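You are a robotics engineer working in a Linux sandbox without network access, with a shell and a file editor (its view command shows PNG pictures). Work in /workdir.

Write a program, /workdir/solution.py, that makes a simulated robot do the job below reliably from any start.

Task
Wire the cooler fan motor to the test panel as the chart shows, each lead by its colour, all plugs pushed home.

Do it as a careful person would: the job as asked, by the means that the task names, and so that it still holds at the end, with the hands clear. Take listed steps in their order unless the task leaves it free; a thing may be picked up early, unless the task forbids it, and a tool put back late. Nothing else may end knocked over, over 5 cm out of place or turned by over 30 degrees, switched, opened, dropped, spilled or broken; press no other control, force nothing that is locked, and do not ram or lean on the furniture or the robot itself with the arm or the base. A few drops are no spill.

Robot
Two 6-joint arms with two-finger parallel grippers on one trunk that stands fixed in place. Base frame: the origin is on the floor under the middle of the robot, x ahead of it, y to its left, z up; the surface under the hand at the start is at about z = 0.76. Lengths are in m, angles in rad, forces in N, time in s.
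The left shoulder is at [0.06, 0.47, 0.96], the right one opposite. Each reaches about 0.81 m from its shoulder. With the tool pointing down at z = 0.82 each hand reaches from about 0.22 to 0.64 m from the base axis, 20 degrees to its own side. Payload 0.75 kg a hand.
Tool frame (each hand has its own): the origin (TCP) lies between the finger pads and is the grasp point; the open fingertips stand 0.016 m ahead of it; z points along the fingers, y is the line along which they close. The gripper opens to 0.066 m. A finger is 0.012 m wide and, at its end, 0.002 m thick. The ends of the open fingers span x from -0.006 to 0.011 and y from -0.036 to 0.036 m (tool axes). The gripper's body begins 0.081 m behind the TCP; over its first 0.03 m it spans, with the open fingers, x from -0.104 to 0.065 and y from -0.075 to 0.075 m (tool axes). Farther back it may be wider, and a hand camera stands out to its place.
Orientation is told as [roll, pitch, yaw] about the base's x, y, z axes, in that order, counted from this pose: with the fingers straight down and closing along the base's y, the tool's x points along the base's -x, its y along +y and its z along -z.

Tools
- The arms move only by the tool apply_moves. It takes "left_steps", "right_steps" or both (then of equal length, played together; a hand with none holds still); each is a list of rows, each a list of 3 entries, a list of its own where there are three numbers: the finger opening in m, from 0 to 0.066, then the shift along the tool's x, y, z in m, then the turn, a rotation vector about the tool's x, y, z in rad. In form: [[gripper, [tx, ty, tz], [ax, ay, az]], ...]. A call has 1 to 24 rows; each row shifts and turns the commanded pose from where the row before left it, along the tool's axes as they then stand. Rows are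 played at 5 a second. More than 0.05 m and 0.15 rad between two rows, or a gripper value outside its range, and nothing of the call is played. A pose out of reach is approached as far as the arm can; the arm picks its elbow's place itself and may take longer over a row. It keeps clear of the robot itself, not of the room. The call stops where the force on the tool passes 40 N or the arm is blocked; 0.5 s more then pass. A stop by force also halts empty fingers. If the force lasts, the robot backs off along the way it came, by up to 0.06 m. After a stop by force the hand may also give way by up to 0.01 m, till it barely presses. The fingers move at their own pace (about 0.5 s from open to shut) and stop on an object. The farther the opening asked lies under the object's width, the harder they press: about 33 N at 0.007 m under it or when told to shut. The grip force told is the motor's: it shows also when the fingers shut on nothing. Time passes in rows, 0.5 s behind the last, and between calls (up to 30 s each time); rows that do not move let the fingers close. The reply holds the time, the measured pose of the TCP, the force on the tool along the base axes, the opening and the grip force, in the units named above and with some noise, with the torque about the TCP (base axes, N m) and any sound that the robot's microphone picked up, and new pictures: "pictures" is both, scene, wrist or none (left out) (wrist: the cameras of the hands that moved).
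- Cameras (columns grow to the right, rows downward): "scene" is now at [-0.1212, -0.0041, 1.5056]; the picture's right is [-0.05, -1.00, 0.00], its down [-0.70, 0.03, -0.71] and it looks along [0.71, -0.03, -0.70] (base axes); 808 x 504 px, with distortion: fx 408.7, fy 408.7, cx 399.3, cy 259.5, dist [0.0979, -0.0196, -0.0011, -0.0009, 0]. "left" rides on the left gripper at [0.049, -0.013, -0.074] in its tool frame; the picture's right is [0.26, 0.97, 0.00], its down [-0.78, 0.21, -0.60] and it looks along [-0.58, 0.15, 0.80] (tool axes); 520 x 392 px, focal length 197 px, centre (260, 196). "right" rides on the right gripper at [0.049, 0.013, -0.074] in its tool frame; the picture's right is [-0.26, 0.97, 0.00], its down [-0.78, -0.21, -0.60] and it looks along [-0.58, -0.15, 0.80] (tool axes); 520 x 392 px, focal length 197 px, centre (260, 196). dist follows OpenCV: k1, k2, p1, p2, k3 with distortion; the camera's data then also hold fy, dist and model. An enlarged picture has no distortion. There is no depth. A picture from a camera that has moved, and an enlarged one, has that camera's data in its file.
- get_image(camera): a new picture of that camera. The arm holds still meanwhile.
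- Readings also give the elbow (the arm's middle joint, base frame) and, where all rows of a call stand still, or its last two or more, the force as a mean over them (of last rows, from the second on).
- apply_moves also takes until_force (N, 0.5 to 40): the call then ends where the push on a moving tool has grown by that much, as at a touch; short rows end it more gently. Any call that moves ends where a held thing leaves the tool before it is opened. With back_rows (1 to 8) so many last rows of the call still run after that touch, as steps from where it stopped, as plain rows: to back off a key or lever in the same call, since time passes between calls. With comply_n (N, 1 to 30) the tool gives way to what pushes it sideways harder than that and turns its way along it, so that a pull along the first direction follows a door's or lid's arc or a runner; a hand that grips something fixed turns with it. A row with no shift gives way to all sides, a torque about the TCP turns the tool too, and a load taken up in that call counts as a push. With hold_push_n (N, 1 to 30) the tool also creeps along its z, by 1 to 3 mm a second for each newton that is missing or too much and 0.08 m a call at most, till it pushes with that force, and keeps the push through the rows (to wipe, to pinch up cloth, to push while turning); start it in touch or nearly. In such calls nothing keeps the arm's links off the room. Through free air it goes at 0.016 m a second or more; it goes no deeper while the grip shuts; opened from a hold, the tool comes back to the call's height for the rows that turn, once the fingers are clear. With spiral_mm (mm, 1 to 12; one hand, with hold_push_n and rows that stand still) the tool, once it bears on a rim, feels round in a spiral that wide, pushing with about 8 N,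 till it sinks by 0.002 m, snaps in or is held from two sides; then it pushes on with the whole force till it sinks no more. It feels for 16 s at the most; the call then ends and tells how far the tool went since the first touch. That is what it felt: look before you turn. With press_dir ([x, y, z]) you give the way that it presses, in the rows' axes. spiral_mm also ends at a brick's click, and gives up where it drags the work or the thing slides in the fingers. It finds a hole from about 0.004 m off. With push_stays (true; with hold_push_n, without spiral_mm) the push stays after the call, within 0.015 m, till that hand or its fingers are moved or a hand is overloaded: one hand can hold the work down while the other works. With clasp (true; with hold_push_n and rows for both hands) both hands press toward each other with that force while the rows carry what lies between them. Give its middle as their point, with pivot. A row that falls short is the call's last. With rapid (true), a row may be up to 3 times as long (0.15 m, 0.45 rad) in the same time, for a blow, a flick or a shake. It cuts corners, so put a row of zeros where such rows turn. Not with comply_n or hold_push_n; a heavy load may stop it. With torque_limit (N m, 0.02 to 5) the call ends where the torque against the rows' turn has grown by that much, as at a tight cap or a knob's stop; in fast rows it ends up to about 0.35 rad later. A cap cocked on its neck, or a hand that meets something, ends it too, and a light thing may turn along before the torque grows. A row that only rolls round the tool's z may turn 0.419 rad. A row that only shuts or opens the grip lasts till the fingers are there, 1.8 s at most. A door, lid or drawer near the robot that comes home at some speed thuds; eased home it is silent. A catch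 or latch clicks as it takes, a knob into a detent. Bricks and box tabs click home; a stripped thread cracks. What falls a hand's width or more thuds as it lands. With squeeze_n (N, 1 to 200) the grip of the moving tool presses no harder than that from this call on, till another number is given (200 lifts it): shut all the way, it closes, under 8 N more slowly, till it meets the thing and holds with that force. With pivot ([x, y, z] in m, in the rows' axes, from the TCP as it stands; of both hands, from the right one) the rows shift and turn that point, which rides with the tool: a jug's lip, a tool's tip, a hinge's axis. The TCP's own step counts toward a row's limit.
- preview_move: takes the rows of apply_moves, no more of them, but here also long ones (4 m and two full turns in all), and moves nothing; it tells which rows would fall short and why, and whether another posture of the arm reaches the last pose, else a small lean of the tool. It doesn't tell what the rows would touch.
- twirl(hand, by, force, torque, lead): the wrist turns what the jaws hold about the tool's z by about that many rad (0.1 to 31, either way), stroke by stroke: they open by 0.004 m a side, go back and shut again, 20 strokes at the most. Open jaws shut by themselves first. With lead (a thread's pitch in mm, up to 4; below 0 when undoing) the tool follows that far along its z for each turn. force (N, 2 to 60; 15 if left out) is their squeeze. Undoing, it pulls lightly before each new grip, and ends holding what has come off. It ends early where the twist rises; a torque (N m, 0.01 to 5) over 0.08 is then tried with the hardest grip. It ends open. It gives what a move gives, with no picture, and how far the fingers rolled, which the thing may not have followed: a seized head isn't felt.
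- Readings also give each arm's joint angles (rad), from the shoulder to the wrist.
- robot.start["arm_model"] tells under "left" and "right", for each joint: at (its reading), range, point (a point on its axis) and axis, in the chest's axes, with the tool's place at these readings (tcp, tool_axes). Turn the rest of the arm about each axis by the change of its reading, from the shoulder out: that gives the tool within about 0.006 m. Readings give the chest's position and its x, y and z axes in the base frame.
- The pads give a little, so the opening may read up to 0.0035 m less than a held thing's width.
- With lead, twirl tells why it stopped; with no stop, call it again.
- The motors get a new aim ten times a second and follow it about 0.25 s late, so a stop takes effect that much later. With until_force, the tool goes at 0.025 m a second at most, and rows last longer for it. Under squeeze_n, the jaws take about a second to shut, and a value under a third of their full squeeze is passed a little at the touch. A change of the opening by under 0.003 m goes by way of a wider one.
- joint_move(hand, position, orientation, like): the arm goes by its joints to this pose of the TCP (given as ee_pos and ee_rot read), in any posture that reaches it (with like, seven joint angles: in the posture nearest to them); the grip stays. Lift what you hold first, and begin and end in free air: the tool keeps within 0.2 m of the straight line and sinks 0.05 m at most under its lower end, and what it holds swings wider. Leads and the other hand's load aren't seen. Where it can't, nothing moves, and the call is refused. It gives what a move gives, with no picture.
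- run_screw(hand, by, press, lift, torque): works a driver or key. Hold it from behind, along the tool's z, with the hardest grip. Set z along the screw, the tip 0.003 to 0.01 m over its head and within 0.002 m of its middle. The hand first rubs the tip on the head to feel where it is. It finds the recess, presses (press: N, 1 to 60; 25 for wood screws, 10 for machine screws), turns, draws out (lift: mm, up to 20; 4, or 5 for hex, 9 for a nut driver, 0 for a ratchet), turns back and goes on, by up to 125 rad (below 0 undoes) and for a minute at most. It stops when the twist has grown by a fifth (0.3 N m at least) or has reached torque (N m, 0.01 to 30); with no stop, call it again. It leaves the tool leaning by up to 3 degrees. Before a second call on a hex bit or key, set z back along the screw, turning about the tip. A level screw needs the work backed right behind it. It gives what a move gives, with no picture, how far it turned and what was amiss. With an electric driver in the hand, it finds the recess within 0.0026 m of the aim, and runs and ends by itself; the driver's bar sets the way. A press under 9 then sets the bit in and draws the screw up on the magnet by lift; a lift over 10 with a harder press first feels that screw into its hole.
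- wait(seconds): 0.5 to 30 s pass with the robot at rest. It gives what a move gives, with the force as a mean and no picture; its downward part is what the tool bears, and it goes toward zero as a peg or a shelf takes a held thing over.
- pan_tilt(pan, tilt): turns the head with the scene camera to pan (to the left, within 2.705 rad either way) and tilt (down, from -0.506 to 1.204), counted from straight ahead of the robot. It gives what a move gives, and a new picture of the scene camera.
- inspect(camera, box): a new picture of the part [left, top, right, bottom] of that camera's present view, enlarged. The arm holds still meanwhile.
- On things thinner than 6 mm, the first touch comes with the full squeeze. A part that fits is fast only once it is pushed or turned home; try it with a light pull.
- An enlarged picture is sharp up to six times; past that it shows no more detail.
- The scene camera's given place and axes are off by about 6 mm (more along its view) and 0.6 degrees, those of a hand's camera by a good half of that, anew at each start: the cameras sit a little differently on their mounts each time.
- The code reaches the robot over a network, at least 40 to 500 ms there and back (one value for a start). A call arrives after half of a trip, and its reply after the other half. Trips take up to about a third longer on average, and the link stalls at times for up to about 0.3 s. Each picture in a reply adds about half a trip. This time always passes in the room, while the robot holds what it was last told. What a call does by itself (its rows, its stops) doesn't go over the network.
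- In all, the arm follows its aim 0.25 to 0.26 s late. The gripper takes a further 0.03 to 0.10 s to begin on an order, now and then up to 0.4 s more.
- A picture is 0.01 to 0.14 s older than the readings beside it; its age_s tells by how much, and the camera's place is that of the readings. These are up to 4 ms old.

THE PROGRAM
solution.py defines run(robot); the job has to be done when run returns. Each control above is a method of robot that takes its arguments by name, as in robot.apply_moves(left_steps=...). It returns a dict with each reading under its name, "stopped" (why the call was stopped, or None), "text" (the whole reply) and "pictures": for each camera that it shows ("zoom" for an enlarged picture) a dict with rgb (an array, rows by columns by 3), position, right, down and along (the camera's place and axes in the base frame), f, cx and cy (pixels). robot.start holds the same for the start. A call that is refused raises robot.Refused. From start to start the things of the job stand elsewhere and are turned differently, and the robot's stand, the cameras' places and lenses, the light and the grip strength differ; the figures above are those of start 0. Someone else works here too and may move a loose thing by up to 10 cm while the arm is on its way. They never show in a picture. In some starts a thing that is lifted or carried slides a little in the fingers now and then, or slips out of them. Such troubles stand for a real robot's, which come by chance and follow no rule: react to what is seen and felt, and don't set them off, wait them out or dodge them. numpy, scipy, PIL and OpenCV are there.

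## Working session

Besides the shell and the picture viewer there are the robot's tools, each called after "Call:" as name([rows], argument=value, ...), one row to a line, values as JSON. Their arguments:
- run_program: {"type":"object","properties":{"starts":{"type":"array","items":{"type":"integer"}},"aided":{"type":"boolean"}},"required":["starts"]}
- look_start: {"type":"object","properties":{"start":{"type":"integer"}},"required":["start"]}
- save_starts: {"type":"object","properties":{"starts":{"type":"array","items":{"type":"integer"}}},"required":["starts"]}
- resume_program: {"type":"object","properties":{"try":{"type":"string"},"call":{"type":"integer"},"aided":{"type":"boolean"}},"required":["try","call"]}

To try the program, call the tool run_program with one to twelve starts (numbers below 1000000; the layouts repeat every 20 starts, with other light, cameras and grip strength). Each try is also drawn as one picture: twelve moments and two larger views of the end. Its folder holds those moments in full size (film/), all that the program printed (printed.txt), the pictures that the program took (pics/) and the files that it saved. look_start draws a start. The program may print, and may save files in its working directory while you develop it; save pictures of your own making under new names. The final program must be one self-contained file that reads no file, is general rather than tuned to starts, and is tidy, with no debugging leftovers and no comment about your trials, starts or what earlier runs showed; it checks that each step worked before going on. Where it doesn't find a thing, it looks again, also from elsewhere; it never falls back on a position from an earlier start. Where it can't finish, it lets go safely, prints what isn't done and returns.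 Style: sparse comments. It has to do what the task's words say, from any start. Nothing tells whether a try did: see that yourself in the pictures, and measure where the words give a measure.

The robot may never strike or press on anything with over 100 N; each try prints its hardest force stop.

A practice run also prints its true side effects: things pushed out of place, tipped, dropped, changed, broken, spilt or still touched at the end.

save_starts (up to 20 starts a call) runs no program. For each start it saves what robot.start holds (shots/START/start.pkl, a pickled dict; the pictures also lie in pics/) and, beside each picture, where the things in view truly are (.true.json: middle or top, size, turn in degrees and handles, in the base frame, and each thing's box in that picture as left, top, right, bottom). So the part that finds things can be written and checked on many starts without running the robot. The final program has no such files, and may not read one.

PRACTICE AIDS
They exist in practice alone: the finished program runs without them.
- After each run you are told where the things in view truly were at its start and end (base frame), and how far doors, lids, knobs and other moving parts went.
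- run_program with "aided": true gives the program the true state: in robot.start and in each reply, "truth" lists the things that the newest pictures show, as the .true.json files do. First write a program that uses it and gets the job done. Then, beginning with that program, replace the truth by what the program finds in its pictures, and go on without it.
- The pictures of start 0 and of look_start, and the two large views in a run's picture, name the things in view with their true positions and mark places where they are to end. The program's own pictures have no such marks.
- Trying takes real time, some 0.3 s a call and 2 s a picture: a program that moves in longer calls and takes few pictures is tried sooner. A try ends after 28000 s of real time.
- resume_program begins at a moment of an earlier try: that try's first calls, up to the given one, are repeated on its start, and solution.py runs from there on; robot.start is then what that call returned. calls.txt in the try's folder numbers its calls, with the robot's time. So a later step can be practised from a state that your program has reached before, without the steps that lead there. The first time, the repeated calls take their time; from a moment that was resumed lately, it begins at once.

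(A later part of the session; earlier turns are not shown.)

View /workdir/pics/m0.png

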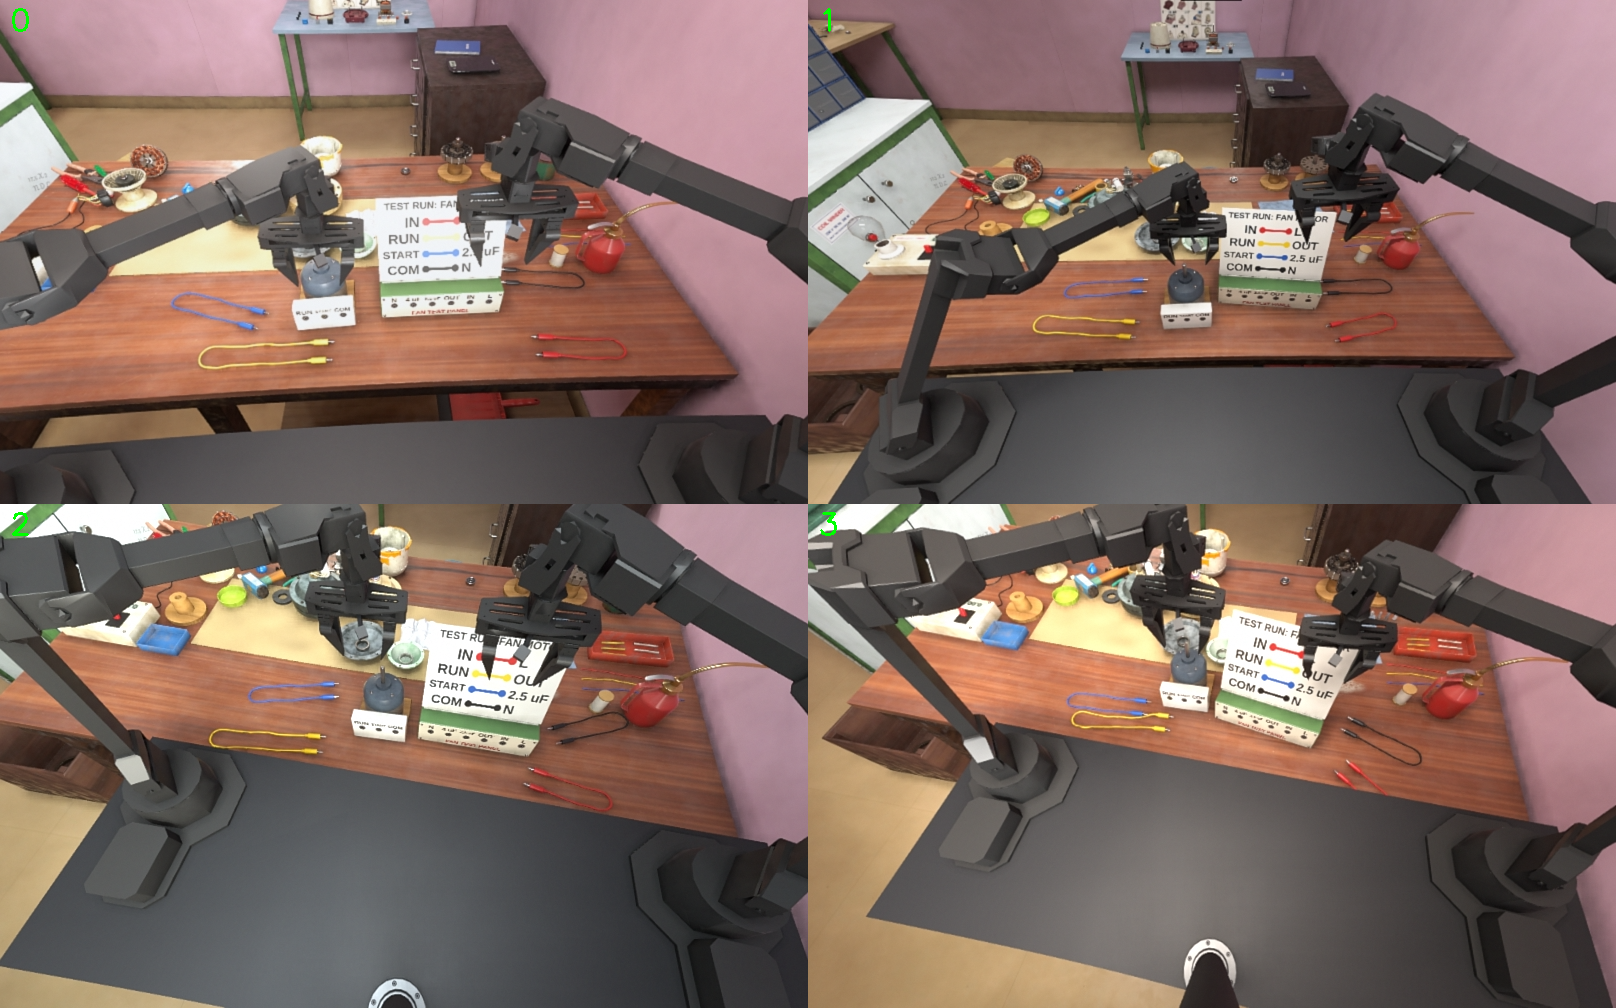

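View /workdir/pics/m1.png

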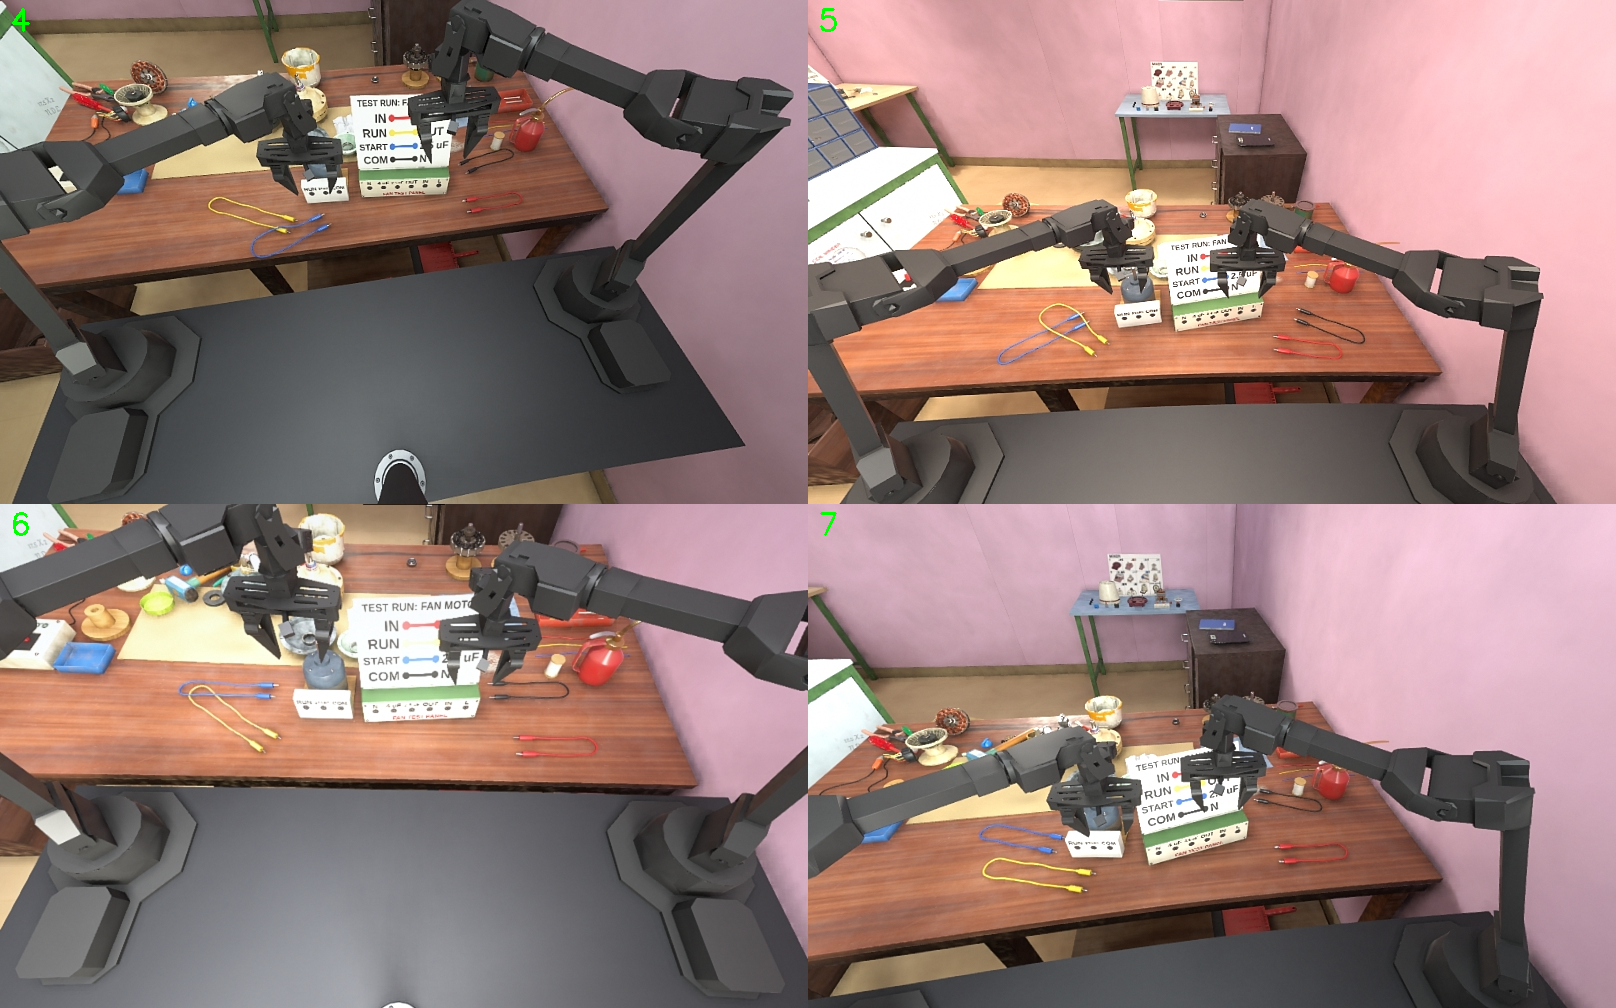

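```bash
cd /workdir; cat > tools_view2.py <<'E'
import pickle,numpy as np,cv2,json
ims=[]
for i in range(20):
    s=pickle.load(open(f'shots/{i}/start.pkl','rb'))
    im=s['pictures']['scene']['rgb'][:,:,::-1].copy()
    t=json.load(open(f'shots/{i}/pics/000_scene.true.json'))['things']
    b=np.array([a['box'] for a in t if a['name'] in('wiring chart','fan test panel','cooler fan motor')])
    l,tp,r,bt=b[:,0].min()-5,b[:,1].min()-5,b[:,2].max()+5,b[:,3].max()+5
    c=cv2.resize(im[max(tp,0):bt,l:r],(400,250),interpolation=cv2.INTER_CUBIC)
    cv2.putText(c,str(i),(10,30),0,1,(0,255,0),2)
    ims.append(c)
cv2.imwrite('pics/charts.png',np.vstack([np.hstack(ims[4*k:4*k+4]) for k in range(5)]))
E
python3 tools_view2.py
```

```text
(no output)
```

View /workdir/pics/charts.png

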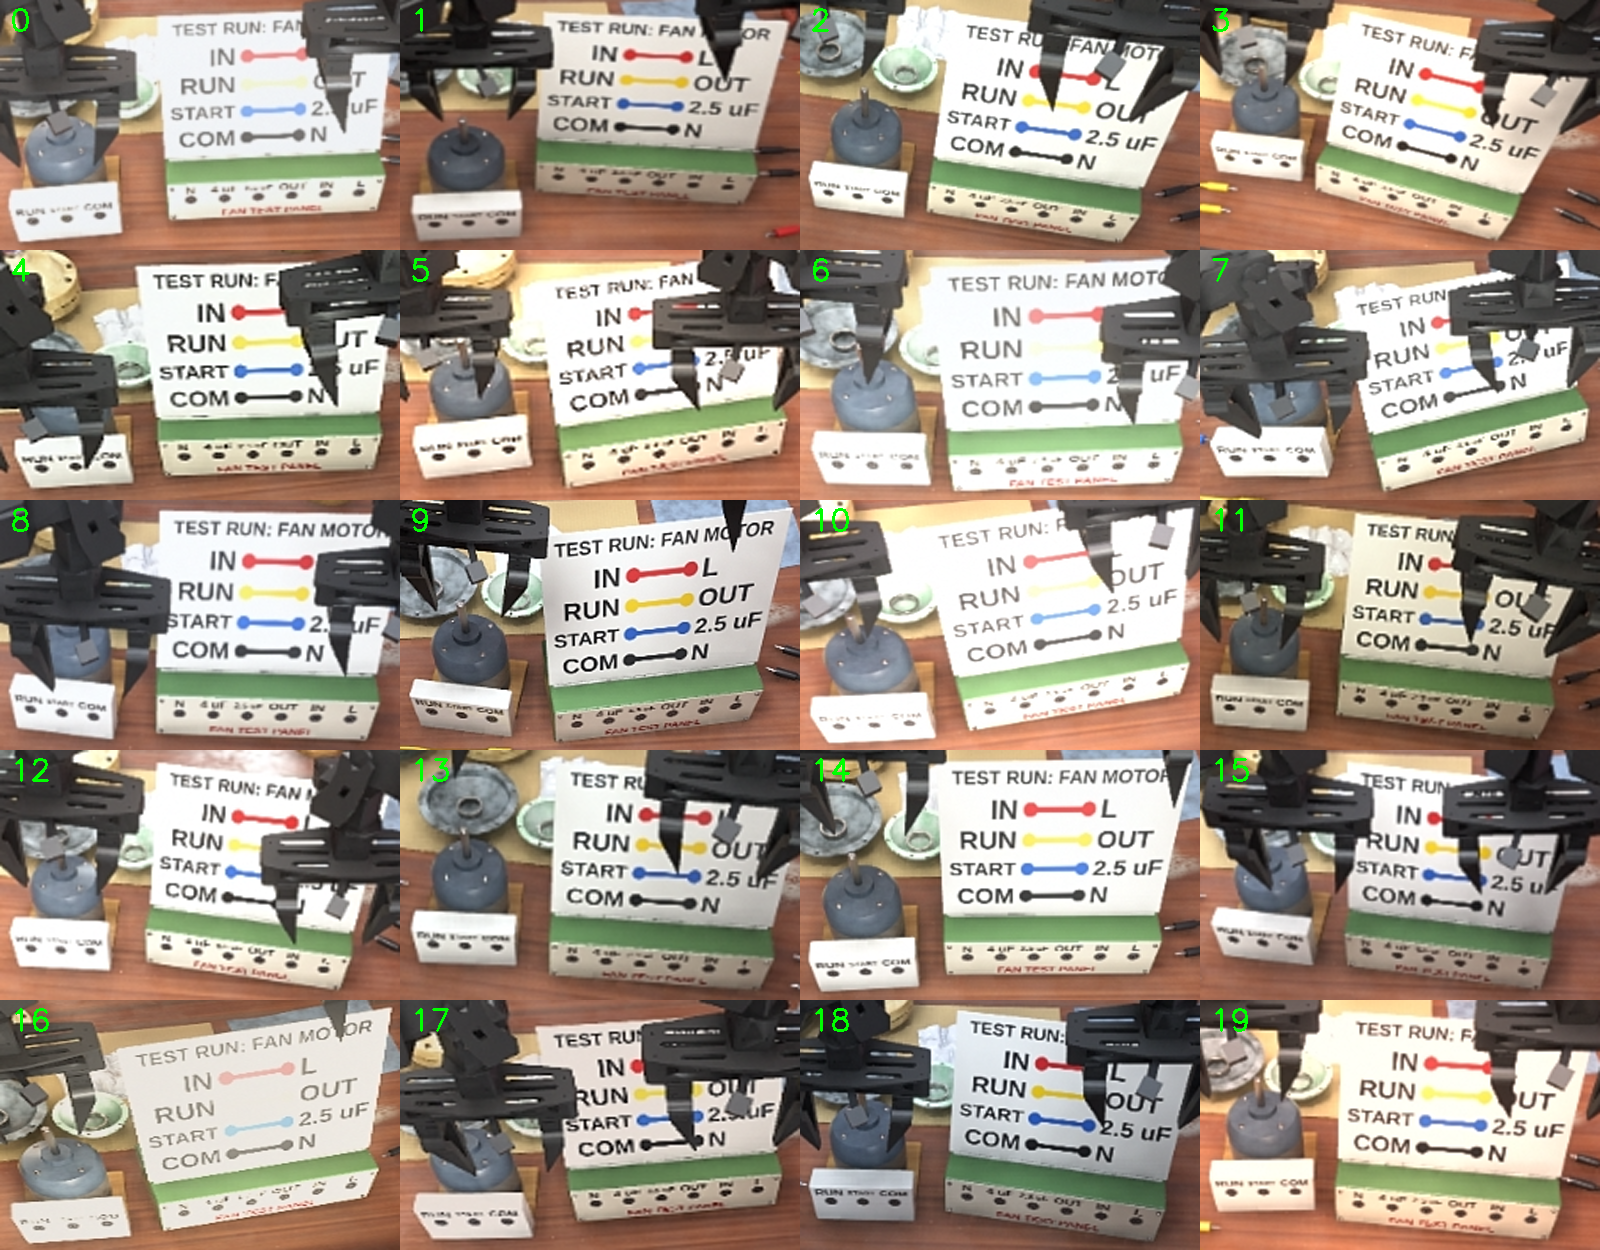

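```bash
mkdir -p /workdir/dev && cd /workdir && cat > dev/lib0.py <<'E'
import numpy as np, cv2, pickle, time
from scipy.spatial.transform import Rotation as Rot
np.set_printoptions(precision=4, suppress=True, linewidth=160)
R0 = np.diag([-1.0, 1.0, -1.0])
def rpy2R(r): return Rot.from_euler('xyz', r).as_matrix() @ R0
def R2rpy(R): return Rot.from_matrix(R @ R0).as_euler('xyz')
def toolR(yaw, tilt): return rpy2R([0, -tilt, yaw])
LOG=[]
class Bot:
    def __init__(s, robot):
        s.r=robot; s.last=robot.start; s.cmd={}; s.grip={}
        for h in ('left','right'):
            s.cmd[h]=s.pose(h); s.grip[h]=float(np.clip(s.last[h+'_gripper_width'],0,0.066))
        s.n=0
    def pose(s,h): return np.array(s.last[h+'_ee_pos']), rpy2R(s.last[h+'_ee_rot'])
    def call(s,name,**k):
        r=getattr(s.r,name)(**k); s.n+=1
        LOG.append((name,k,r))
        if 'left_ee_pos' in r: s.last=r
        return r
    def rows(s,h,p,R,n=None,step=0.04,ang=0.12,grip=None):
        p0,R0_=s.cmd[h]
        rv=Rot.from_matrix(R0_.T@R).as_rotvec()
        if n is None: n=max(1,int(np.ceil(max(np.linalg.norm(p-p0)/step,np.linalg.norm(rv)/ang))))
        if grip is not None: s.grip[h]=grip
        out=[]; Rc=R0_
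        for i in range(n):
            out.append([s.grip[h],(Rc.T@(p-p0)/n).tolist(),(rv/n).tolist()])
            Rc=Rc@Rot.from_rotvec(rv/n).as_matrix()
        s.cmd[h]=(np.array(p,float),R)
        return out
    def move(s,h,p,R,n=None,step=0.04,ang=0.12,grip=None,tag='',**k):
        rows=s.rows(h,np.array(p,float),R,n,step,ang,grip)
        while rows:
            kk=dict(k)
            if len(rows)>24: kk.pop('pictures',None)
            r=s.call('apply_moves',**{h+'_steps':rows[:24]},**kk); rows=rows[24:]
        s.rep(h,tag,r)
        return r
    def rep(s,h,tag,r):
        pm,Rm=s.pose(h); p,R=s.cmd[h]
        print(s.n,tag,h,'t',r['clock'],'cmd',p,'err mm',(pm-p)*1e3,'deg',np.degrees(Rot.from_matrix(Rm@R.T).as_rotvec()).round(1),'F',r[h+'_force'],'w',r[h+'_gripper_width'],r[h+'_gripper_force'],'STOP',r['stopped'])
def save():
    pickle.dump(LOG,open('log.pkl','wb'))
E
cat > dev/e1.py <<'E'
def run(robot):
    try: main(robot)
    finally: save()
def main(robot):
    b=Bot(robot)
    T={}
    for a in robot.start['truth'] if isinstance(robot.start['truth'],list) else robot.start['truth']['things']: T.setdefault(a['name'],[]).append(a)
    print(type(robot.start['truth']))
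    b.move('right',[0.3,-0.47,1.1],toolR(0,0),tag='park')
    r=b.move('left',[0.3,0.47,1.1],toolR(0,0),tag='park')
    print(r['text'])
    r=b.call('pan_tilt',pan=0.0,tilt=0.9)
    print(r['text'])
    for nm in ('fan test panel','cooler fan motor','yellow banana plug','black banana plug'):
        a=[x for x in r['truth'] if x['name']==nm][0]
        l,t,rr,bb=a['box']
        z=b.call('inspect',camera='scene',box=[l-8,t-8,rr+8,bb+8])
        print(z['text'],{k:(v if k!='rgb' else v.shape) for k,v in z['pictures']['zoom'].items()})
    pl=T['yellow banana plug'][0]
    c=np.array(pl['centre']); yaw=np.radians(pl['yaw']-90)
    R=toolR(yaw,np.radians(28)); d=np.array([np.cos(yaw),np.sin(yaw),0])
    g=c-0.008*d
    b.move('left',g+[0,0,0.15],R,grip=0.035,tag='above',pictures='both')
    b.move('left',g+[0,0,0.06],R,tag='above',pictures='wrist')
    b.move('left',g+[0,0,0.03],R,tag='above',pictures='wrist')
    z=b.call('inspect',camera='left',box=[160,80,360,230])
    print(z['text'],{k:(v if k!='rgb' else v.shape) for k,v in z['pictures']['zoom'].items()})
    r=b.move('left',g+[0,0,0.010],R,step=0.01,tag='down',pictures='both')
    r=b.move('left',g+[0,0,0.010],R,n=3,grip=0.0,tag='close',pictures='wrist')
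    r=b.move('left',g+[0,0,0.05],R,tag='lift',pictures='both')
    z=b.call('inspect',camera='left',box=[160,80,360,230])
    m=T['cooler fan motor'][0]
    yaw=np.radians(m['yaw']+90); d=np.array([np.cos(yaw),np.sin(yaw),0]); e=np.array([-d[1],d[0],0])
    s=np.array(m['centre'])-0.065*d+0.04*e; s[2]=0.80
    R=toolR(yaw,np.radians(28))
    r=b.move('left',s-0.09*d+[0,0,0.01],R,tag='front',pictures='both')
    r=b.move('left',s-0.05*d+[0,0,0.01],R,tag='front',pictures='both')
    z=b.call('inspect',camera='left',box=[160,80,360,230])
    print(r['truth'])
E
cat dev/lib0.py dev/e1.py > solution.py
```

```text
(no output)
```

Call:
run_program(starts=[0], aided=true)

```text
start 0: the program crashed; ended at 7 s after 3 calls; force stops 0; side effects: none; picture: runs/002_start0/film.png
truly, at the start (base frame, m): red test lead middle [0.353, -0.424, 0.763]; red banana plug middle [0.338, -0.328, 0.766], turned -6.0 degrees; red banana plug middle [0.382, -0.332, 0.766], turned -6.0 degrees; yellow test lead middle [0.369, 0.282, 0.762]; yellow banana plug middle [0.346, 0.143, 0.766], turned -1.0 degrees; yellow banana plug middle [0.39, 0.143, 0.766], turned -1.0 degrees; blue test lead middle [0.505, 0.413, 0.762]; blue banana plug middle [0.441, 0.31, 0.766], turned -22.0 degrees; blue banana plug middle [0.482, 0.294, 0.766], turned -22.0 degrees; black test lead middle [0.55, -0.406, 0.763]; black banana plug middle [0.541, -0.3, 0.766], turned -8.0 degrees; black banana plug middle [0.584, -0.306, 0.766], turned -8.0 degrees; cooler fan motor middle [0.495, 0.141, 0.843], turned -86.0 degrees; wiring chart middle [0.535, -0.118, 0.926], turned -89.0 degrees; fan test panel middle [0.515, -0.118, 0.797], turned -89.0 degrees; green motor cover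 middle [0.675, 0.075, 0.778], turned 90.0 degrees
truly, at the end (base frame, m): red test lead middle [0.353, -0.424, 0.763]; red banana plug middle [0.338, -0.328, 0.766], turned -6.0 degrees; red banana plug middle [0.382, -0.332, 0.766], turned -6.0 degrees; yellow test lead middle [0.369, 0.282, 0.762]; yellow banana plug middle [0.346, 0.143, 0.766], turned -1.0 degrees; yellow banana plug middle [0.39, 0.143, 0.766], turned -1.0 degrees; blue test lead middle [0.505, 0.413, 0.762]; blue banana plug middle [0.441, 0.31, 0.766], turned -22.0 degrees; blue banana plug middle [0.482, 0.294, 0.766], turned -22.0 degrees; black test lead middle [0.55, -0.406, 0.763]; black banana plug middle [0.541, -0.3, 0.766], turned -8.0 degrees; black banana plug middle [0.584, -0.306, 0.766], turned -8.0 degrees; oil can middle [0.6, -0.56, 0.853], turned 90.0 degrees; binding thread reel middle [0.605, -0.43, 0.785], turned 90.0 degrees
<class 'list'>
1 park right t 2.3 cmd [ 0.3  -0.47  1.1 ] err mm [ 1.9  1.6 -1.3] deg [0.5 0.2 0.1] F [6.7, -0.1, 2.8] w 0.0662 0.1 STOP None
2 park left t 5.0 cmd [0.3  0.47 1.1 ] err mm [ 0.8  1.2 -5.7] deg [-0.6  0.8  0.1] F [1.0, 0.1, -3.5] w 0.066 0.1 STOP None
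clock: 5.0
left_ee_pos: [0.3008, 0.4712, 1.0943]
left_ee_rot: [-0.011, 0.014, 0.002]
left_force: [1.0, 0.1, -3.5]
left_moment: [0.08, -0.21, -0.03]
left_gripper_width: 0.066
left_gripper_force: 0.1
left_joint angles: [-0.014, -0.375, 0.0, 1.836, 0.01, 1.696, -0.012]
left_elbow: [0.0023, 0.4691, 1.26]
right_ee_pos: [0.3009, -0.4688, 1.0984]
right_ee_rot: [0.014, 0.003, 0.0]
right_force: [6.1, 0.4, 3.5]
right_moment: [-0.06, 0.06, 0.01]
right_gripper_width: 0.0662
right_gripper_force: 0.0
right_joint angles: [-0.005, -0.38, 0.0, 1.826, 0.014, 1.702, -0.003]
right_elbow: [0.0036, -0.4707, 1.2626]
left joints allow a turn about the tool's z of: [2.967, -2.967]
chest position: [-0.0002, 0.0001, 0.9602]
chest axes: [[1.0, 0.0, 0.0], [0.0, 1.0, 0.0], [0.0, 0.0, 1.0]]
head pan, tilt: [-0.047, 0.777]
clock: 6.3
left_ee_pos: [0.3008, 0.4712, 1.0948]
left_ee_rot: [-0.01, 0.012, 0.0]
left_force: [1.5, 0.1, -3.4]
left_moment: [0.07, -0.21, 0.01]
left_gripper_width: 0.066
left_gripper_force: 0.0
left_joint angles: [-0.014, -0.375, 0.0, 1.834, 0.01, 1.696, -0.012]
left_elbow: [0.0023, 0.4691, 1.26]
right_ee_pos: [0.3007, -0.4688, 1.0983]
right_ee_rot: [0.014, 0.003, -0.002]
right_force: [5.2, 0.5, 3.2]
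right_moment: [-0.07, 0.06, -0.02]
right_gripper_width: 0.0662
right_gripper_force: 0.1
right_joint angles: [-0.005, -0.38, 0.0, 1.826, 0.014, 1.702, -0.003]
right_elbow: [0.0036, -0.4707, 1.2626]
chest position: [-0.0002, 0.0001, 0.9602]
chest axes: [[1.0, 0.0, 0.0], [0.0, 1.0, 0.0], [0.0, 0.0, 1.0]]
head pan, tilt: [0.0, 0.902]
Traceback (most recent call last):
  File "solution.py", line 46, in run
    try: main(robot)
         ~~~~^^^^^^^
  File "solution.py", line 59, in main
    a=[x for x in r['truth'] if x['name']==nm][0]
      ~~~~~~~~~~~~~~~~~~~~~~~~~~~~~~~~~~~~~~~~^^^
IndexError: list index out of range
```

```bash
cd /workdir; ls -R runs/002_start0 | head -40; cat runs/002_start0/calls.txt | cut -c1-200; python3 -c "
import pickle
L=pickle.load(open('runs/002_start0/log.pkl','rb'))
for n,k,r in L: print(n,r.keys(),[a['name'] for a in r.get('truth',[])])
"
```

```text
runs/002_start0:
calls.txt
film
film.png
log.pkl
pics
printed.txt
solution.py

runs/002_start0/film:
00_0s.png
01_0s.png
02_0s.png
03_6s.png
04_6s.png
05_6s.png
06_6s.png
07_6s.png
08_6s.png
09_7s.png
10_7s.png
11_7s.png

runs/002_start0/pics:
000_left.json
000_left.png
000_right.json
000_right.png
000_scene.json
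000_scene.png
003_scene.json
003_scene.png
1 2.3 s apply_moves
2 5.0 s apply_moves
3 6.3 s pan_tilt
apply_moves dict_keys(['stopped', 'text', 'clock', 'left_ee_pos', 'left_ee_rot', 'left_force', 'left_moment', 'left_gripper_width', 'left_gripper_force', 'left_joint angles', 'left_elbow', 'right_ee_pos', 'right_ee_rot', 'right_force', 'right_moment', 'right_gripper_width', 'right_gripper_force', 'right_joint angles', 'right_elbow', "right joints allow a turn about the tool's z of", 'chest position', 'chest axes', 'head pan, tilt', 'truth', 'pictures']) ['red test lead', 'red banana plug', 'red banana plug', 'yellow test lead', 'yellow banana plug', 'yellow banana plug', 'blue test lead', 'blue banana plug', 'blue banana plug', 'black test lead', 'black banana plug', 'black banana plug', 'cooler fan motor', 'wiring chart', 'fan test panel', 'green motor cover']
apply_moves dict_keys(['stopped', 'text', 'clock', 'left_ee_pos', 'left_ee_rot', 'left_force', 'left_moment', 'left_gripper_width', 'left_gripper_force', 'left_joint angles', 'left_elbow', 'right_ee_pos', 'right_ee_rot', 'right_force', 'right_moment', 'right_gripper_width', 'right_gripper_force', 'right_joint angles', 'right_elbow', "left joints allow a turn about the tool's z of", 'chest position', 'chest axes', 'head pan, tilt', 'truth', 'pictures']) ['red test lead', 'red banana plug', 'red banana plug', 'yellow test lead', 'yellow banana plug', 'yellow banana plug', 'blue test lead', 'blue banana plug', 'blue banana plug', 'black test lead', 'black banana plug', 'black banana plug', 'oil can', 'binding thread reel']
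pan_tilt dict_keys(['stopped', 'text', 'clock', 'left_ee_pos', 'left_ee_rot', 'left_force', 'left_moment', 'left_gripper_width', 'left_gripper_force', 'left_joint angles', 'left_elbow', 'right_ee_pos', 'right_ee_rot', 'right_force', 'right_moment', 'right_gripper_width', 'right_gripper_force', 'right_joint angles', 'right_elbow', 'chest position', 'chest axes', 'head pan, tilt', 'truth', 'pictures']) ['red test lead', 'red banana plug', 'red banana plug', 'yellow test lead', 'yellow banana plug', 'yellow banana plug', 'blue test lead', 'blue banana plug', 'blue banana plug', 'black test lead', 'black banana plug', 'black banana plug', 'oil can', 'binding thread reel']
```

View /workdir/runs/002_start0/pics/003_scene.png

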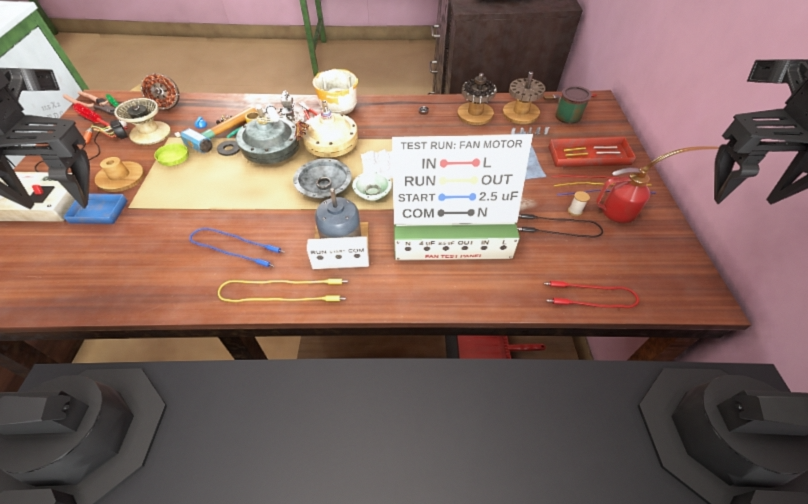

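```bash
cd /workdir; python3 - <<'E'
s=open('dev/e1.py').read()
s=s.replace("""    for nm in ('fan test panel','cooler fan motor','yellow banana plug','black banana plug'):
        a=[x for x in r['truth'] if x['name']==nm][0]
        l,t,rr,bb=a['box']
""","""    for l,t,rr,bb in ([395,215,520,265],[305,215,370,270],[300,270,350,305],[510,205,560,240]):
""").replace("    print(r['text'])\n","")
open('dev/e1.py','w').write(s)
E
cat dev/lib0.py dev/e1.py > solution.py
```

```text
(no output)
```

Call:
run_program(starts=[0], aided=true)

```text
start 0: the program ran to its end; ended at 25 s after 18 calls; force stops 0; side effects: tr yellow lead a is still touched; picture: runs/003_start0/film.png
truly, at the start (base frame, m): red test lead middle [0.353, -0.424, 0.763]; red banana plug middle [0.338, -0.328, 0.766], turned -6.0 degrees; red banana plug middle [0.382, -0.332, 0.766], turned -6.0 degrees; yellow test lead middle [0.369, 0.282, 0.762]; yellow banana plug middle [0.346, 0.143, 0.766], turned -1.0 degrees; yellow banana plug middle [0.39, 0.143, 0.766], turned -1.0 degrees; blue test lead middle [0.505, 0.413, 0.762]; blue banana plug middle [0.441, 0.31, 0.766], turned -22.0 degrees; blue banana plug middle [0.482, 0.294, 0.766], turned -22.0 degrees; black test lead middle [0.55, -0.406, 0.763]; black banana plug middle [0.541, -0.3, 0.766], turned -8.0 degrees; black banana plug middle [0.584, -0.306, 0.766], turned -8.0 degrees; cooler fan motor middle [0.495, 0.141, 0.843], turned -86.0 degrees; wiring chart middle [0.535, -0.118, 0.926], turned -89.0 degrees; fan test panel middle [0.515, -0.118, 0.797], turned -89.0 degrees; green motor cover middle [0.675, 0.075, 0.778], turned 90.0 degrees
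truly, at the end (base frame, m): red test lead middle [0.353, -0.424, 0.763]; red banana plug middle [0.338, -0.328, 0.766], turned -6.0 degrees; red banana plug middle [0.382, -0.332, 0.766], turned -6.0 degrees; yellow test lead middle [0.289, 0.236, 0.755]; yellow banana plug middle [0.389, 0.181, 0.799], turned -107.0 degrees; yellow banana plug middle [0.385, 0.141, 0.766], turned -148.0 degrees; blue test lead middle [0.505, 0.413, 0.762]; blue banana plug middle [0.441, 0.31, 0.766], turned -22.0 degrees; black test lead middle [0.55, -0.406, 0.763]; black banana plug middle [0.541, -0.3, 0.766], turned -8.0 degrees; black banana plug middle [0.584, -0.306, 0.766], turned -8.0 degrees; cooler fan motor middle [0.495, 0.141, 0.843], turned -86.0 degrees; green motor cover middle [0.675, 0.075, 0.778], turned 90.0 degrees; grey motor cover middle [0.703, 0.205, 0.778], turned 90.0 degrees; fan test panel middle [0.515, -0.118, 0.797], turned -89.0 degrees; wiring chart middle [0.535, -0.118, 0.926], turned -89.0 degrees
lead', 'centre': [0.353, -0.424, 0.763], 'corners': [[0.334, -0.479, 0.762], [0.367, -0.481, 0.762], [0.38, -0.355, 0.766], [0.336, -0.352, 0.766]], 'top_z': 0.766}, {'name': 'red banana plug', 'centre': [0.338, -0.328, 0.766], 'size': [0.011, 0.011, 0.052], 'yaw': -6.0, 'tilt': 90, 'foot_top_z': [0.76, 0.771]}, {'name': 'red banana plug', 'centre': [0.382, -0.332, 0.766], 'size': [0.011, 0.011, 0.052], 'yaw': -6.0, 'tilt': 90, 'foot_top_z': [0.76, 0.771]}, {'name': 'yellow test lead', 'centre': [0.29, 0.239, 0.757], 'corners': [[0.22, 0.297, 0.716], [0.372, 0.161, 0.766], [0.372, 0.161, 0.766], [0.238, 0.32, 0.733]], 'top_z': 0.799}, {'name': 'yellow banana plug', 'centre': [0.388, 0.182, 0.799], 'size': [0.011, 0.011, 0.052], 'yaw': -106.0, 'tilt':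 91, 'foot_top_z': [0.793, 0.805]}, {'name': 'yellow banana plug', 'centre': [0.385, 0.141, 0.766], 'size': [0.011, 0.011, 0.052], 'yaw': -148.0, 'tilt': 90, 'foot_top_z': [0.758, 0.774]}, {'name': 'blue test lead', 'centre': [0.505, 0.413, 0.762], 'corners': [[0.45, 0.332, 0.766], [0.491, 0.316, 0.766], [0.547, 0.481, 0.762], [0.514, 0.494, 0.762]], 'top_z': 0.766}, {'name': 'blue banana plug', 'centre': [0.441, 0.31, 0.766], 'size': [0.011, 0.011, 0.052], 'yaw': -22.0, 'tilt': 90, 'foot_top_z': [0.76, 0.771]}, {'name': 'blue banana plug', 'centre': [0.482, 0.294, 0.766], 'size': [0.011, 0.011, 0.052], 'yaw': -22.0, 'tilt': 90, 'foot_top_z': [0.76, 0.771]}, {'name': 'black test lead', 'centre': [0.55, -0.406, 0.763], 'corners': [[0.527, -0.469, 0.762], [0.559, -0.469, 0.762], [0.581, -0.33, 0.766], [0.538, -0.324, 0.766]], 'top_z': 0.766}, {'name': 'black banana plug', 'centre': [0.541, -0.3, 0.766], 'size': [0.011, 0.011, 0.052], 'yaw': -8.0, 'tilt': 90, 'foot_top_z': [0.76, 0.771]}, {'name': 'black banana plug', 'centre': [0.584, -0.306, 0.766], 'size': [0.011, 0.011, 0.052], 'yaw': -8.0, 'tilt': 90, 'foot_top_z': [0.76, 0.771]}, {'name': 'cooler fan motor', 'centre': [0.495, 0.141, 0.843], 'size': [0.128, 0.13, 0.165], 'yaw': -86.0, 'tilt': 0, 'foot_top_z': [0.76, 0.925]}, {'name': 'green motor cover', 'centre': [0.675, 0.075, 0.778], 'size': [0.09, 0.086, 0.031], 'yaw': 90.0, 'tilt': 0, 'foot_top_z': [0.763, 0.794]}, {'name': 'grey motor cover', 'centre': [0.703, 0.205, 0.778], 'size': [0.135, 0.128, 0.031], 'yaw': 90.0, 'tilt': 0, 'foot_top_z': [0.763, 0.794]}, {'name': 'fan test panel', 'centre': [0.515, -0.118, 0.797], 'size': [0.27, 0.125, 0.074], 'yaw': -89.0, 'tilt': 0, 'foot_top_z': [0.76, 0.834]}]
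```

```bash
cd /workdir; cut -c1-420 runs/003_start0/printed.txt | grep -v '^\(left_\|right_\|chest\|head\|clock\)'; ls runs/003_start0/pics | grep png | tr '\n' ' '
cat > dev/mont.py <<'E'
import sys,cv2,numpy as np,os
out=sys.argv[1]; cols=int(sys.argv[2]); W=int(sys.argv[3]); fs=sys.argv[4:]
ims=[]
for f in fs:
    im=cv2.imread(f); h,w=im.shape[:2]; H=int(W*0.755)
    k=min(W/w,H/h); im=cv2.resize(im,(int(w*k),int(h*k)),interpolation=cv2.INTER_AREA if k<1 else cv2.INTER_CUBIC)
    c=np.zeros((H,W,3),np.uint8); c[:im.shape[0],:im.shape[1]]=im
    cv2.putText(c,os.path.basename(f)[:-4],(4,14),0,0.5,(0,255,0),1); ims.append(c)
while len(ims)%cols: ims.append(ims[0]*0)
cv2.imwrite(out,np.vstack([np.hstack(ims[i:i+cols]) for i in range(0,len(ims),cols)]))
E
cd runs/003_start0/pics; python3 ../../../dev/mont.py /workdir/pics/a.png 2 760 004_zoom.png 005_zoom.png 006_zoom.png 007_zoom.png
```

```text
<class 'list'>
1 park right t 2.3 cmd [ 0.3  -0.47  1.1 ] err mm [ 1.9  1.7 -1.4] deg [0.5 0.2 0.1] F [6.7, 0.0, 2.8] w 0.0662 0.1 STOP None
2 park left t 5.0 cmd [0.3  0.47 1.1 ] err mm [ 1.2  1.3 -5.8] deg [-0.6  0.8  0.1] F [1.0, 0.2, -3.5] w 0.066 0.1 STOP None
5.77 times; it has an f, cx and cy of its own {'position': array([-0.1278,  0.    ,  1.4955]), 'right': array([ 0.0007, -1.    ,  0.    ]), 'down': array([-0.7826, -0.0006, -0.6225]), 'along': array([ 0.6225,  0.0004, -0.7826]), 'f': 2359.6, 'cx': 71.0, 'cy': 365.4, 'age_s': 0.128, 'rgb': (507, 808, 3)}
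7.15 times; it has an f, cx and cy of its own {'position': array([-0.1278,  0.    ,  1.4955]), 'right': array([ 0.0007, -1.    ,  0.    ]), 'down': array([-0.7826, -0.0006, -0.6225]), 'along': array([ 0.6225,  0.0004, -0.7826]), 'f': 2920.6, 'cx': 842.6, 'cy': 374.2, 'age_s': 0.11, 'rgb': (507, 808, 3)}
9.94 times; it has an f, cx and cy of its own {'position': array([-0.1278,  0.    ,  1.4955]), 'right': array([ 0.0007, -1.    ,  0.    ]), 'down': array([-0.7826, -0.0006, -0.6225]), 'along': array([ 0.6225,  0.0004, -0.7826]), 'f': 4064.3, 'cx': 1138.2, 'cy': -24.6, 'age_s': 0.095, 'rgb': (507, 808, 3)}
9.99 times; it has an f, cx and cy of its own {'position': array([-0.1278,  0.    ,  1.4955]), 'right': array([ 0.0007, -1.    ,  0.    ]), 'down': array([-0.7826, -0.0006, -0.6225]), 'along': array([ 0.6225,  0.0004, -0.7826]), 'f': 4083.4, 'cx': -935.6, 'cy': 619.3, 'age_s': 0.124, 'rgb': (507, 808, 3)}
8 above left t 11.4 cmd [0.3461 0.151  0.916 ] err mm [-2.4396  2.6012  1.5   ] deg [-0.1  0.   0.1] F [-5.0, 4.0, -0.3] w 0.0349 0.1 STOP None
9 above left t 12.9 cmd [0.3461 0.151  0.826 ] err mm [ 0.4604 -3.1988  6.3   ] deg [-0.7 -0.4 -0.4] F [0.3, -2.1, 3.0] w 0.0349 0.0 STOP None
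10 above left t 13.9 cmd [0.3461 0.151  0.796 ] err mm [-0.0396 -3.3988  6.7   ] deg [-0.8 -0.4 -0.4] F [0.9, -0.4, 3.2] w 0.0349 0.0 STOP None
2.60 times; it has an f, cx and cy of its own {'position': array([0.3353, 0.2272, 0.8422]), 'right': array([ 0.9722,  0.2026, -0.1172]), 'down': array([ 0.1909, -0.396 ,  0.8982]), 'along': array([ 0.1356, -0.8956, -0.4237]), 'f': 513.3, 'cx': 260.0, 'cy': 302.6, 'age_s': 0.114, 'rgb': (392, 520, 3)}
12 down left t 15.7 cmd [0.3461 0.151  0.776 ] err mm [-0.2396 -3.2988  5.9   ] deg [-0.8 -0.2 -0.4] F [-0.7, 0.3, 3.2] w 0.0349 0.1 STOP None
13 close left t 17.5 cmd [0.3461 0.151  0.776 ] err mm [ 0.3604 -2.7988  5.4   ] deg [-0.6 -0.2 -0.1] F [-1.9, 0.9, 4.2] w 0.01 33.3 STOP None
14 lift left t 18.7 cmd [0.3461 0.151  0.816 ] err mm [-3.4396  0.5012 -7.1   ] deg [0.3 0.9 0.1] F [1.2, -1.7, -6.3] w 0.01 32.3 STOP None
16 front left t 22.8 cmd [0.3376 0.1701 0.81  ] err mm [0.0127 0.2097 3.    ] deg [-0.3 -0.3 -0.4] F [-2.5, 5.1, 2.1] w 0.01 33.2 STOP None
17 front left t 23.9 cmd [0.3775 0.1729 0.81  ] err mm [0.5101 2.9194 3.8   ] deg [-0.1 -0.3  0.2] F [-3.2, 4.7, 2.0] w 0.01 32.9 STOP None
[{'name': 'red test lead', 'centre': [0.353, -0.424, 0.763], 'corners': [[0.334, -0.479, 0.762], [0.367, -0.481, 0.762], [0.38, -0.355, 0.766], [0.336, -0.352, 0.766]], 'top_z': 0.766}, {'name': 'red banana plug', 'centre': [0.338, -0.328, 0.766], 'size': [0.011, 0.011, 0.052], 'yaw': -6.0, 'tilt': 90, 'foot_top_z': [0.76, 0.771]}, {'name': 'red banana plug', 'centre': [0.382, -0.332, 0.766], 'size': [0.011, 0.011, 0
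000_left.png 000_right.png 000_scene.png 004_scene.png 005_zoom.png 006_zoom.png 007_zoom.png 008_zoom.png 009_left.png 009_scene.png 010_left.png 011_left.png 012_zoom.png 013_left.png 013_scene.png 014_left.png 015_left.png 015_scene.png 016_zoom.png 017_left.png 017_scene.png 018_left.png 018_scene.png 019_zoom.png [ WARN:0@0.021] global loadsave.cpp:275 findDecoder imread_('004_zoom.png'): can't open/read file: check file path/integrity
Traceback (most recent call last):
  File "/workdir/runs/003_start0/pics/../../../dev/mont.py", line 5, in <module>
    im=cv2.imread(f); h,w=im.shape[:2]; H=int(W*0.755)
                          ^^^^^^^^
AttributeError: 'NoneType' object has no attribute 'shape'
```

View /workdir/pics/a.png

```text
The path /workdir/pics/a.png does not exist. Please provide a valid path.
```

```bash
cd /workdir/runs/003_start0/pics; python3 ../../../dev/mont.py /workdir/pics/a.png 2 700 005_zoom.png 006_zoom.png 007_zoom.png 008_zoom.png;  python3 ../../../dev/mont.py /workdir/pics/b.png 3 520 009_left.png 010_left.png 011_left.png 012_zoom.png 013_left.png 014_left.png 016_zoom.png 018_left.png 019_zoom.png
```

```text
(no output)
```

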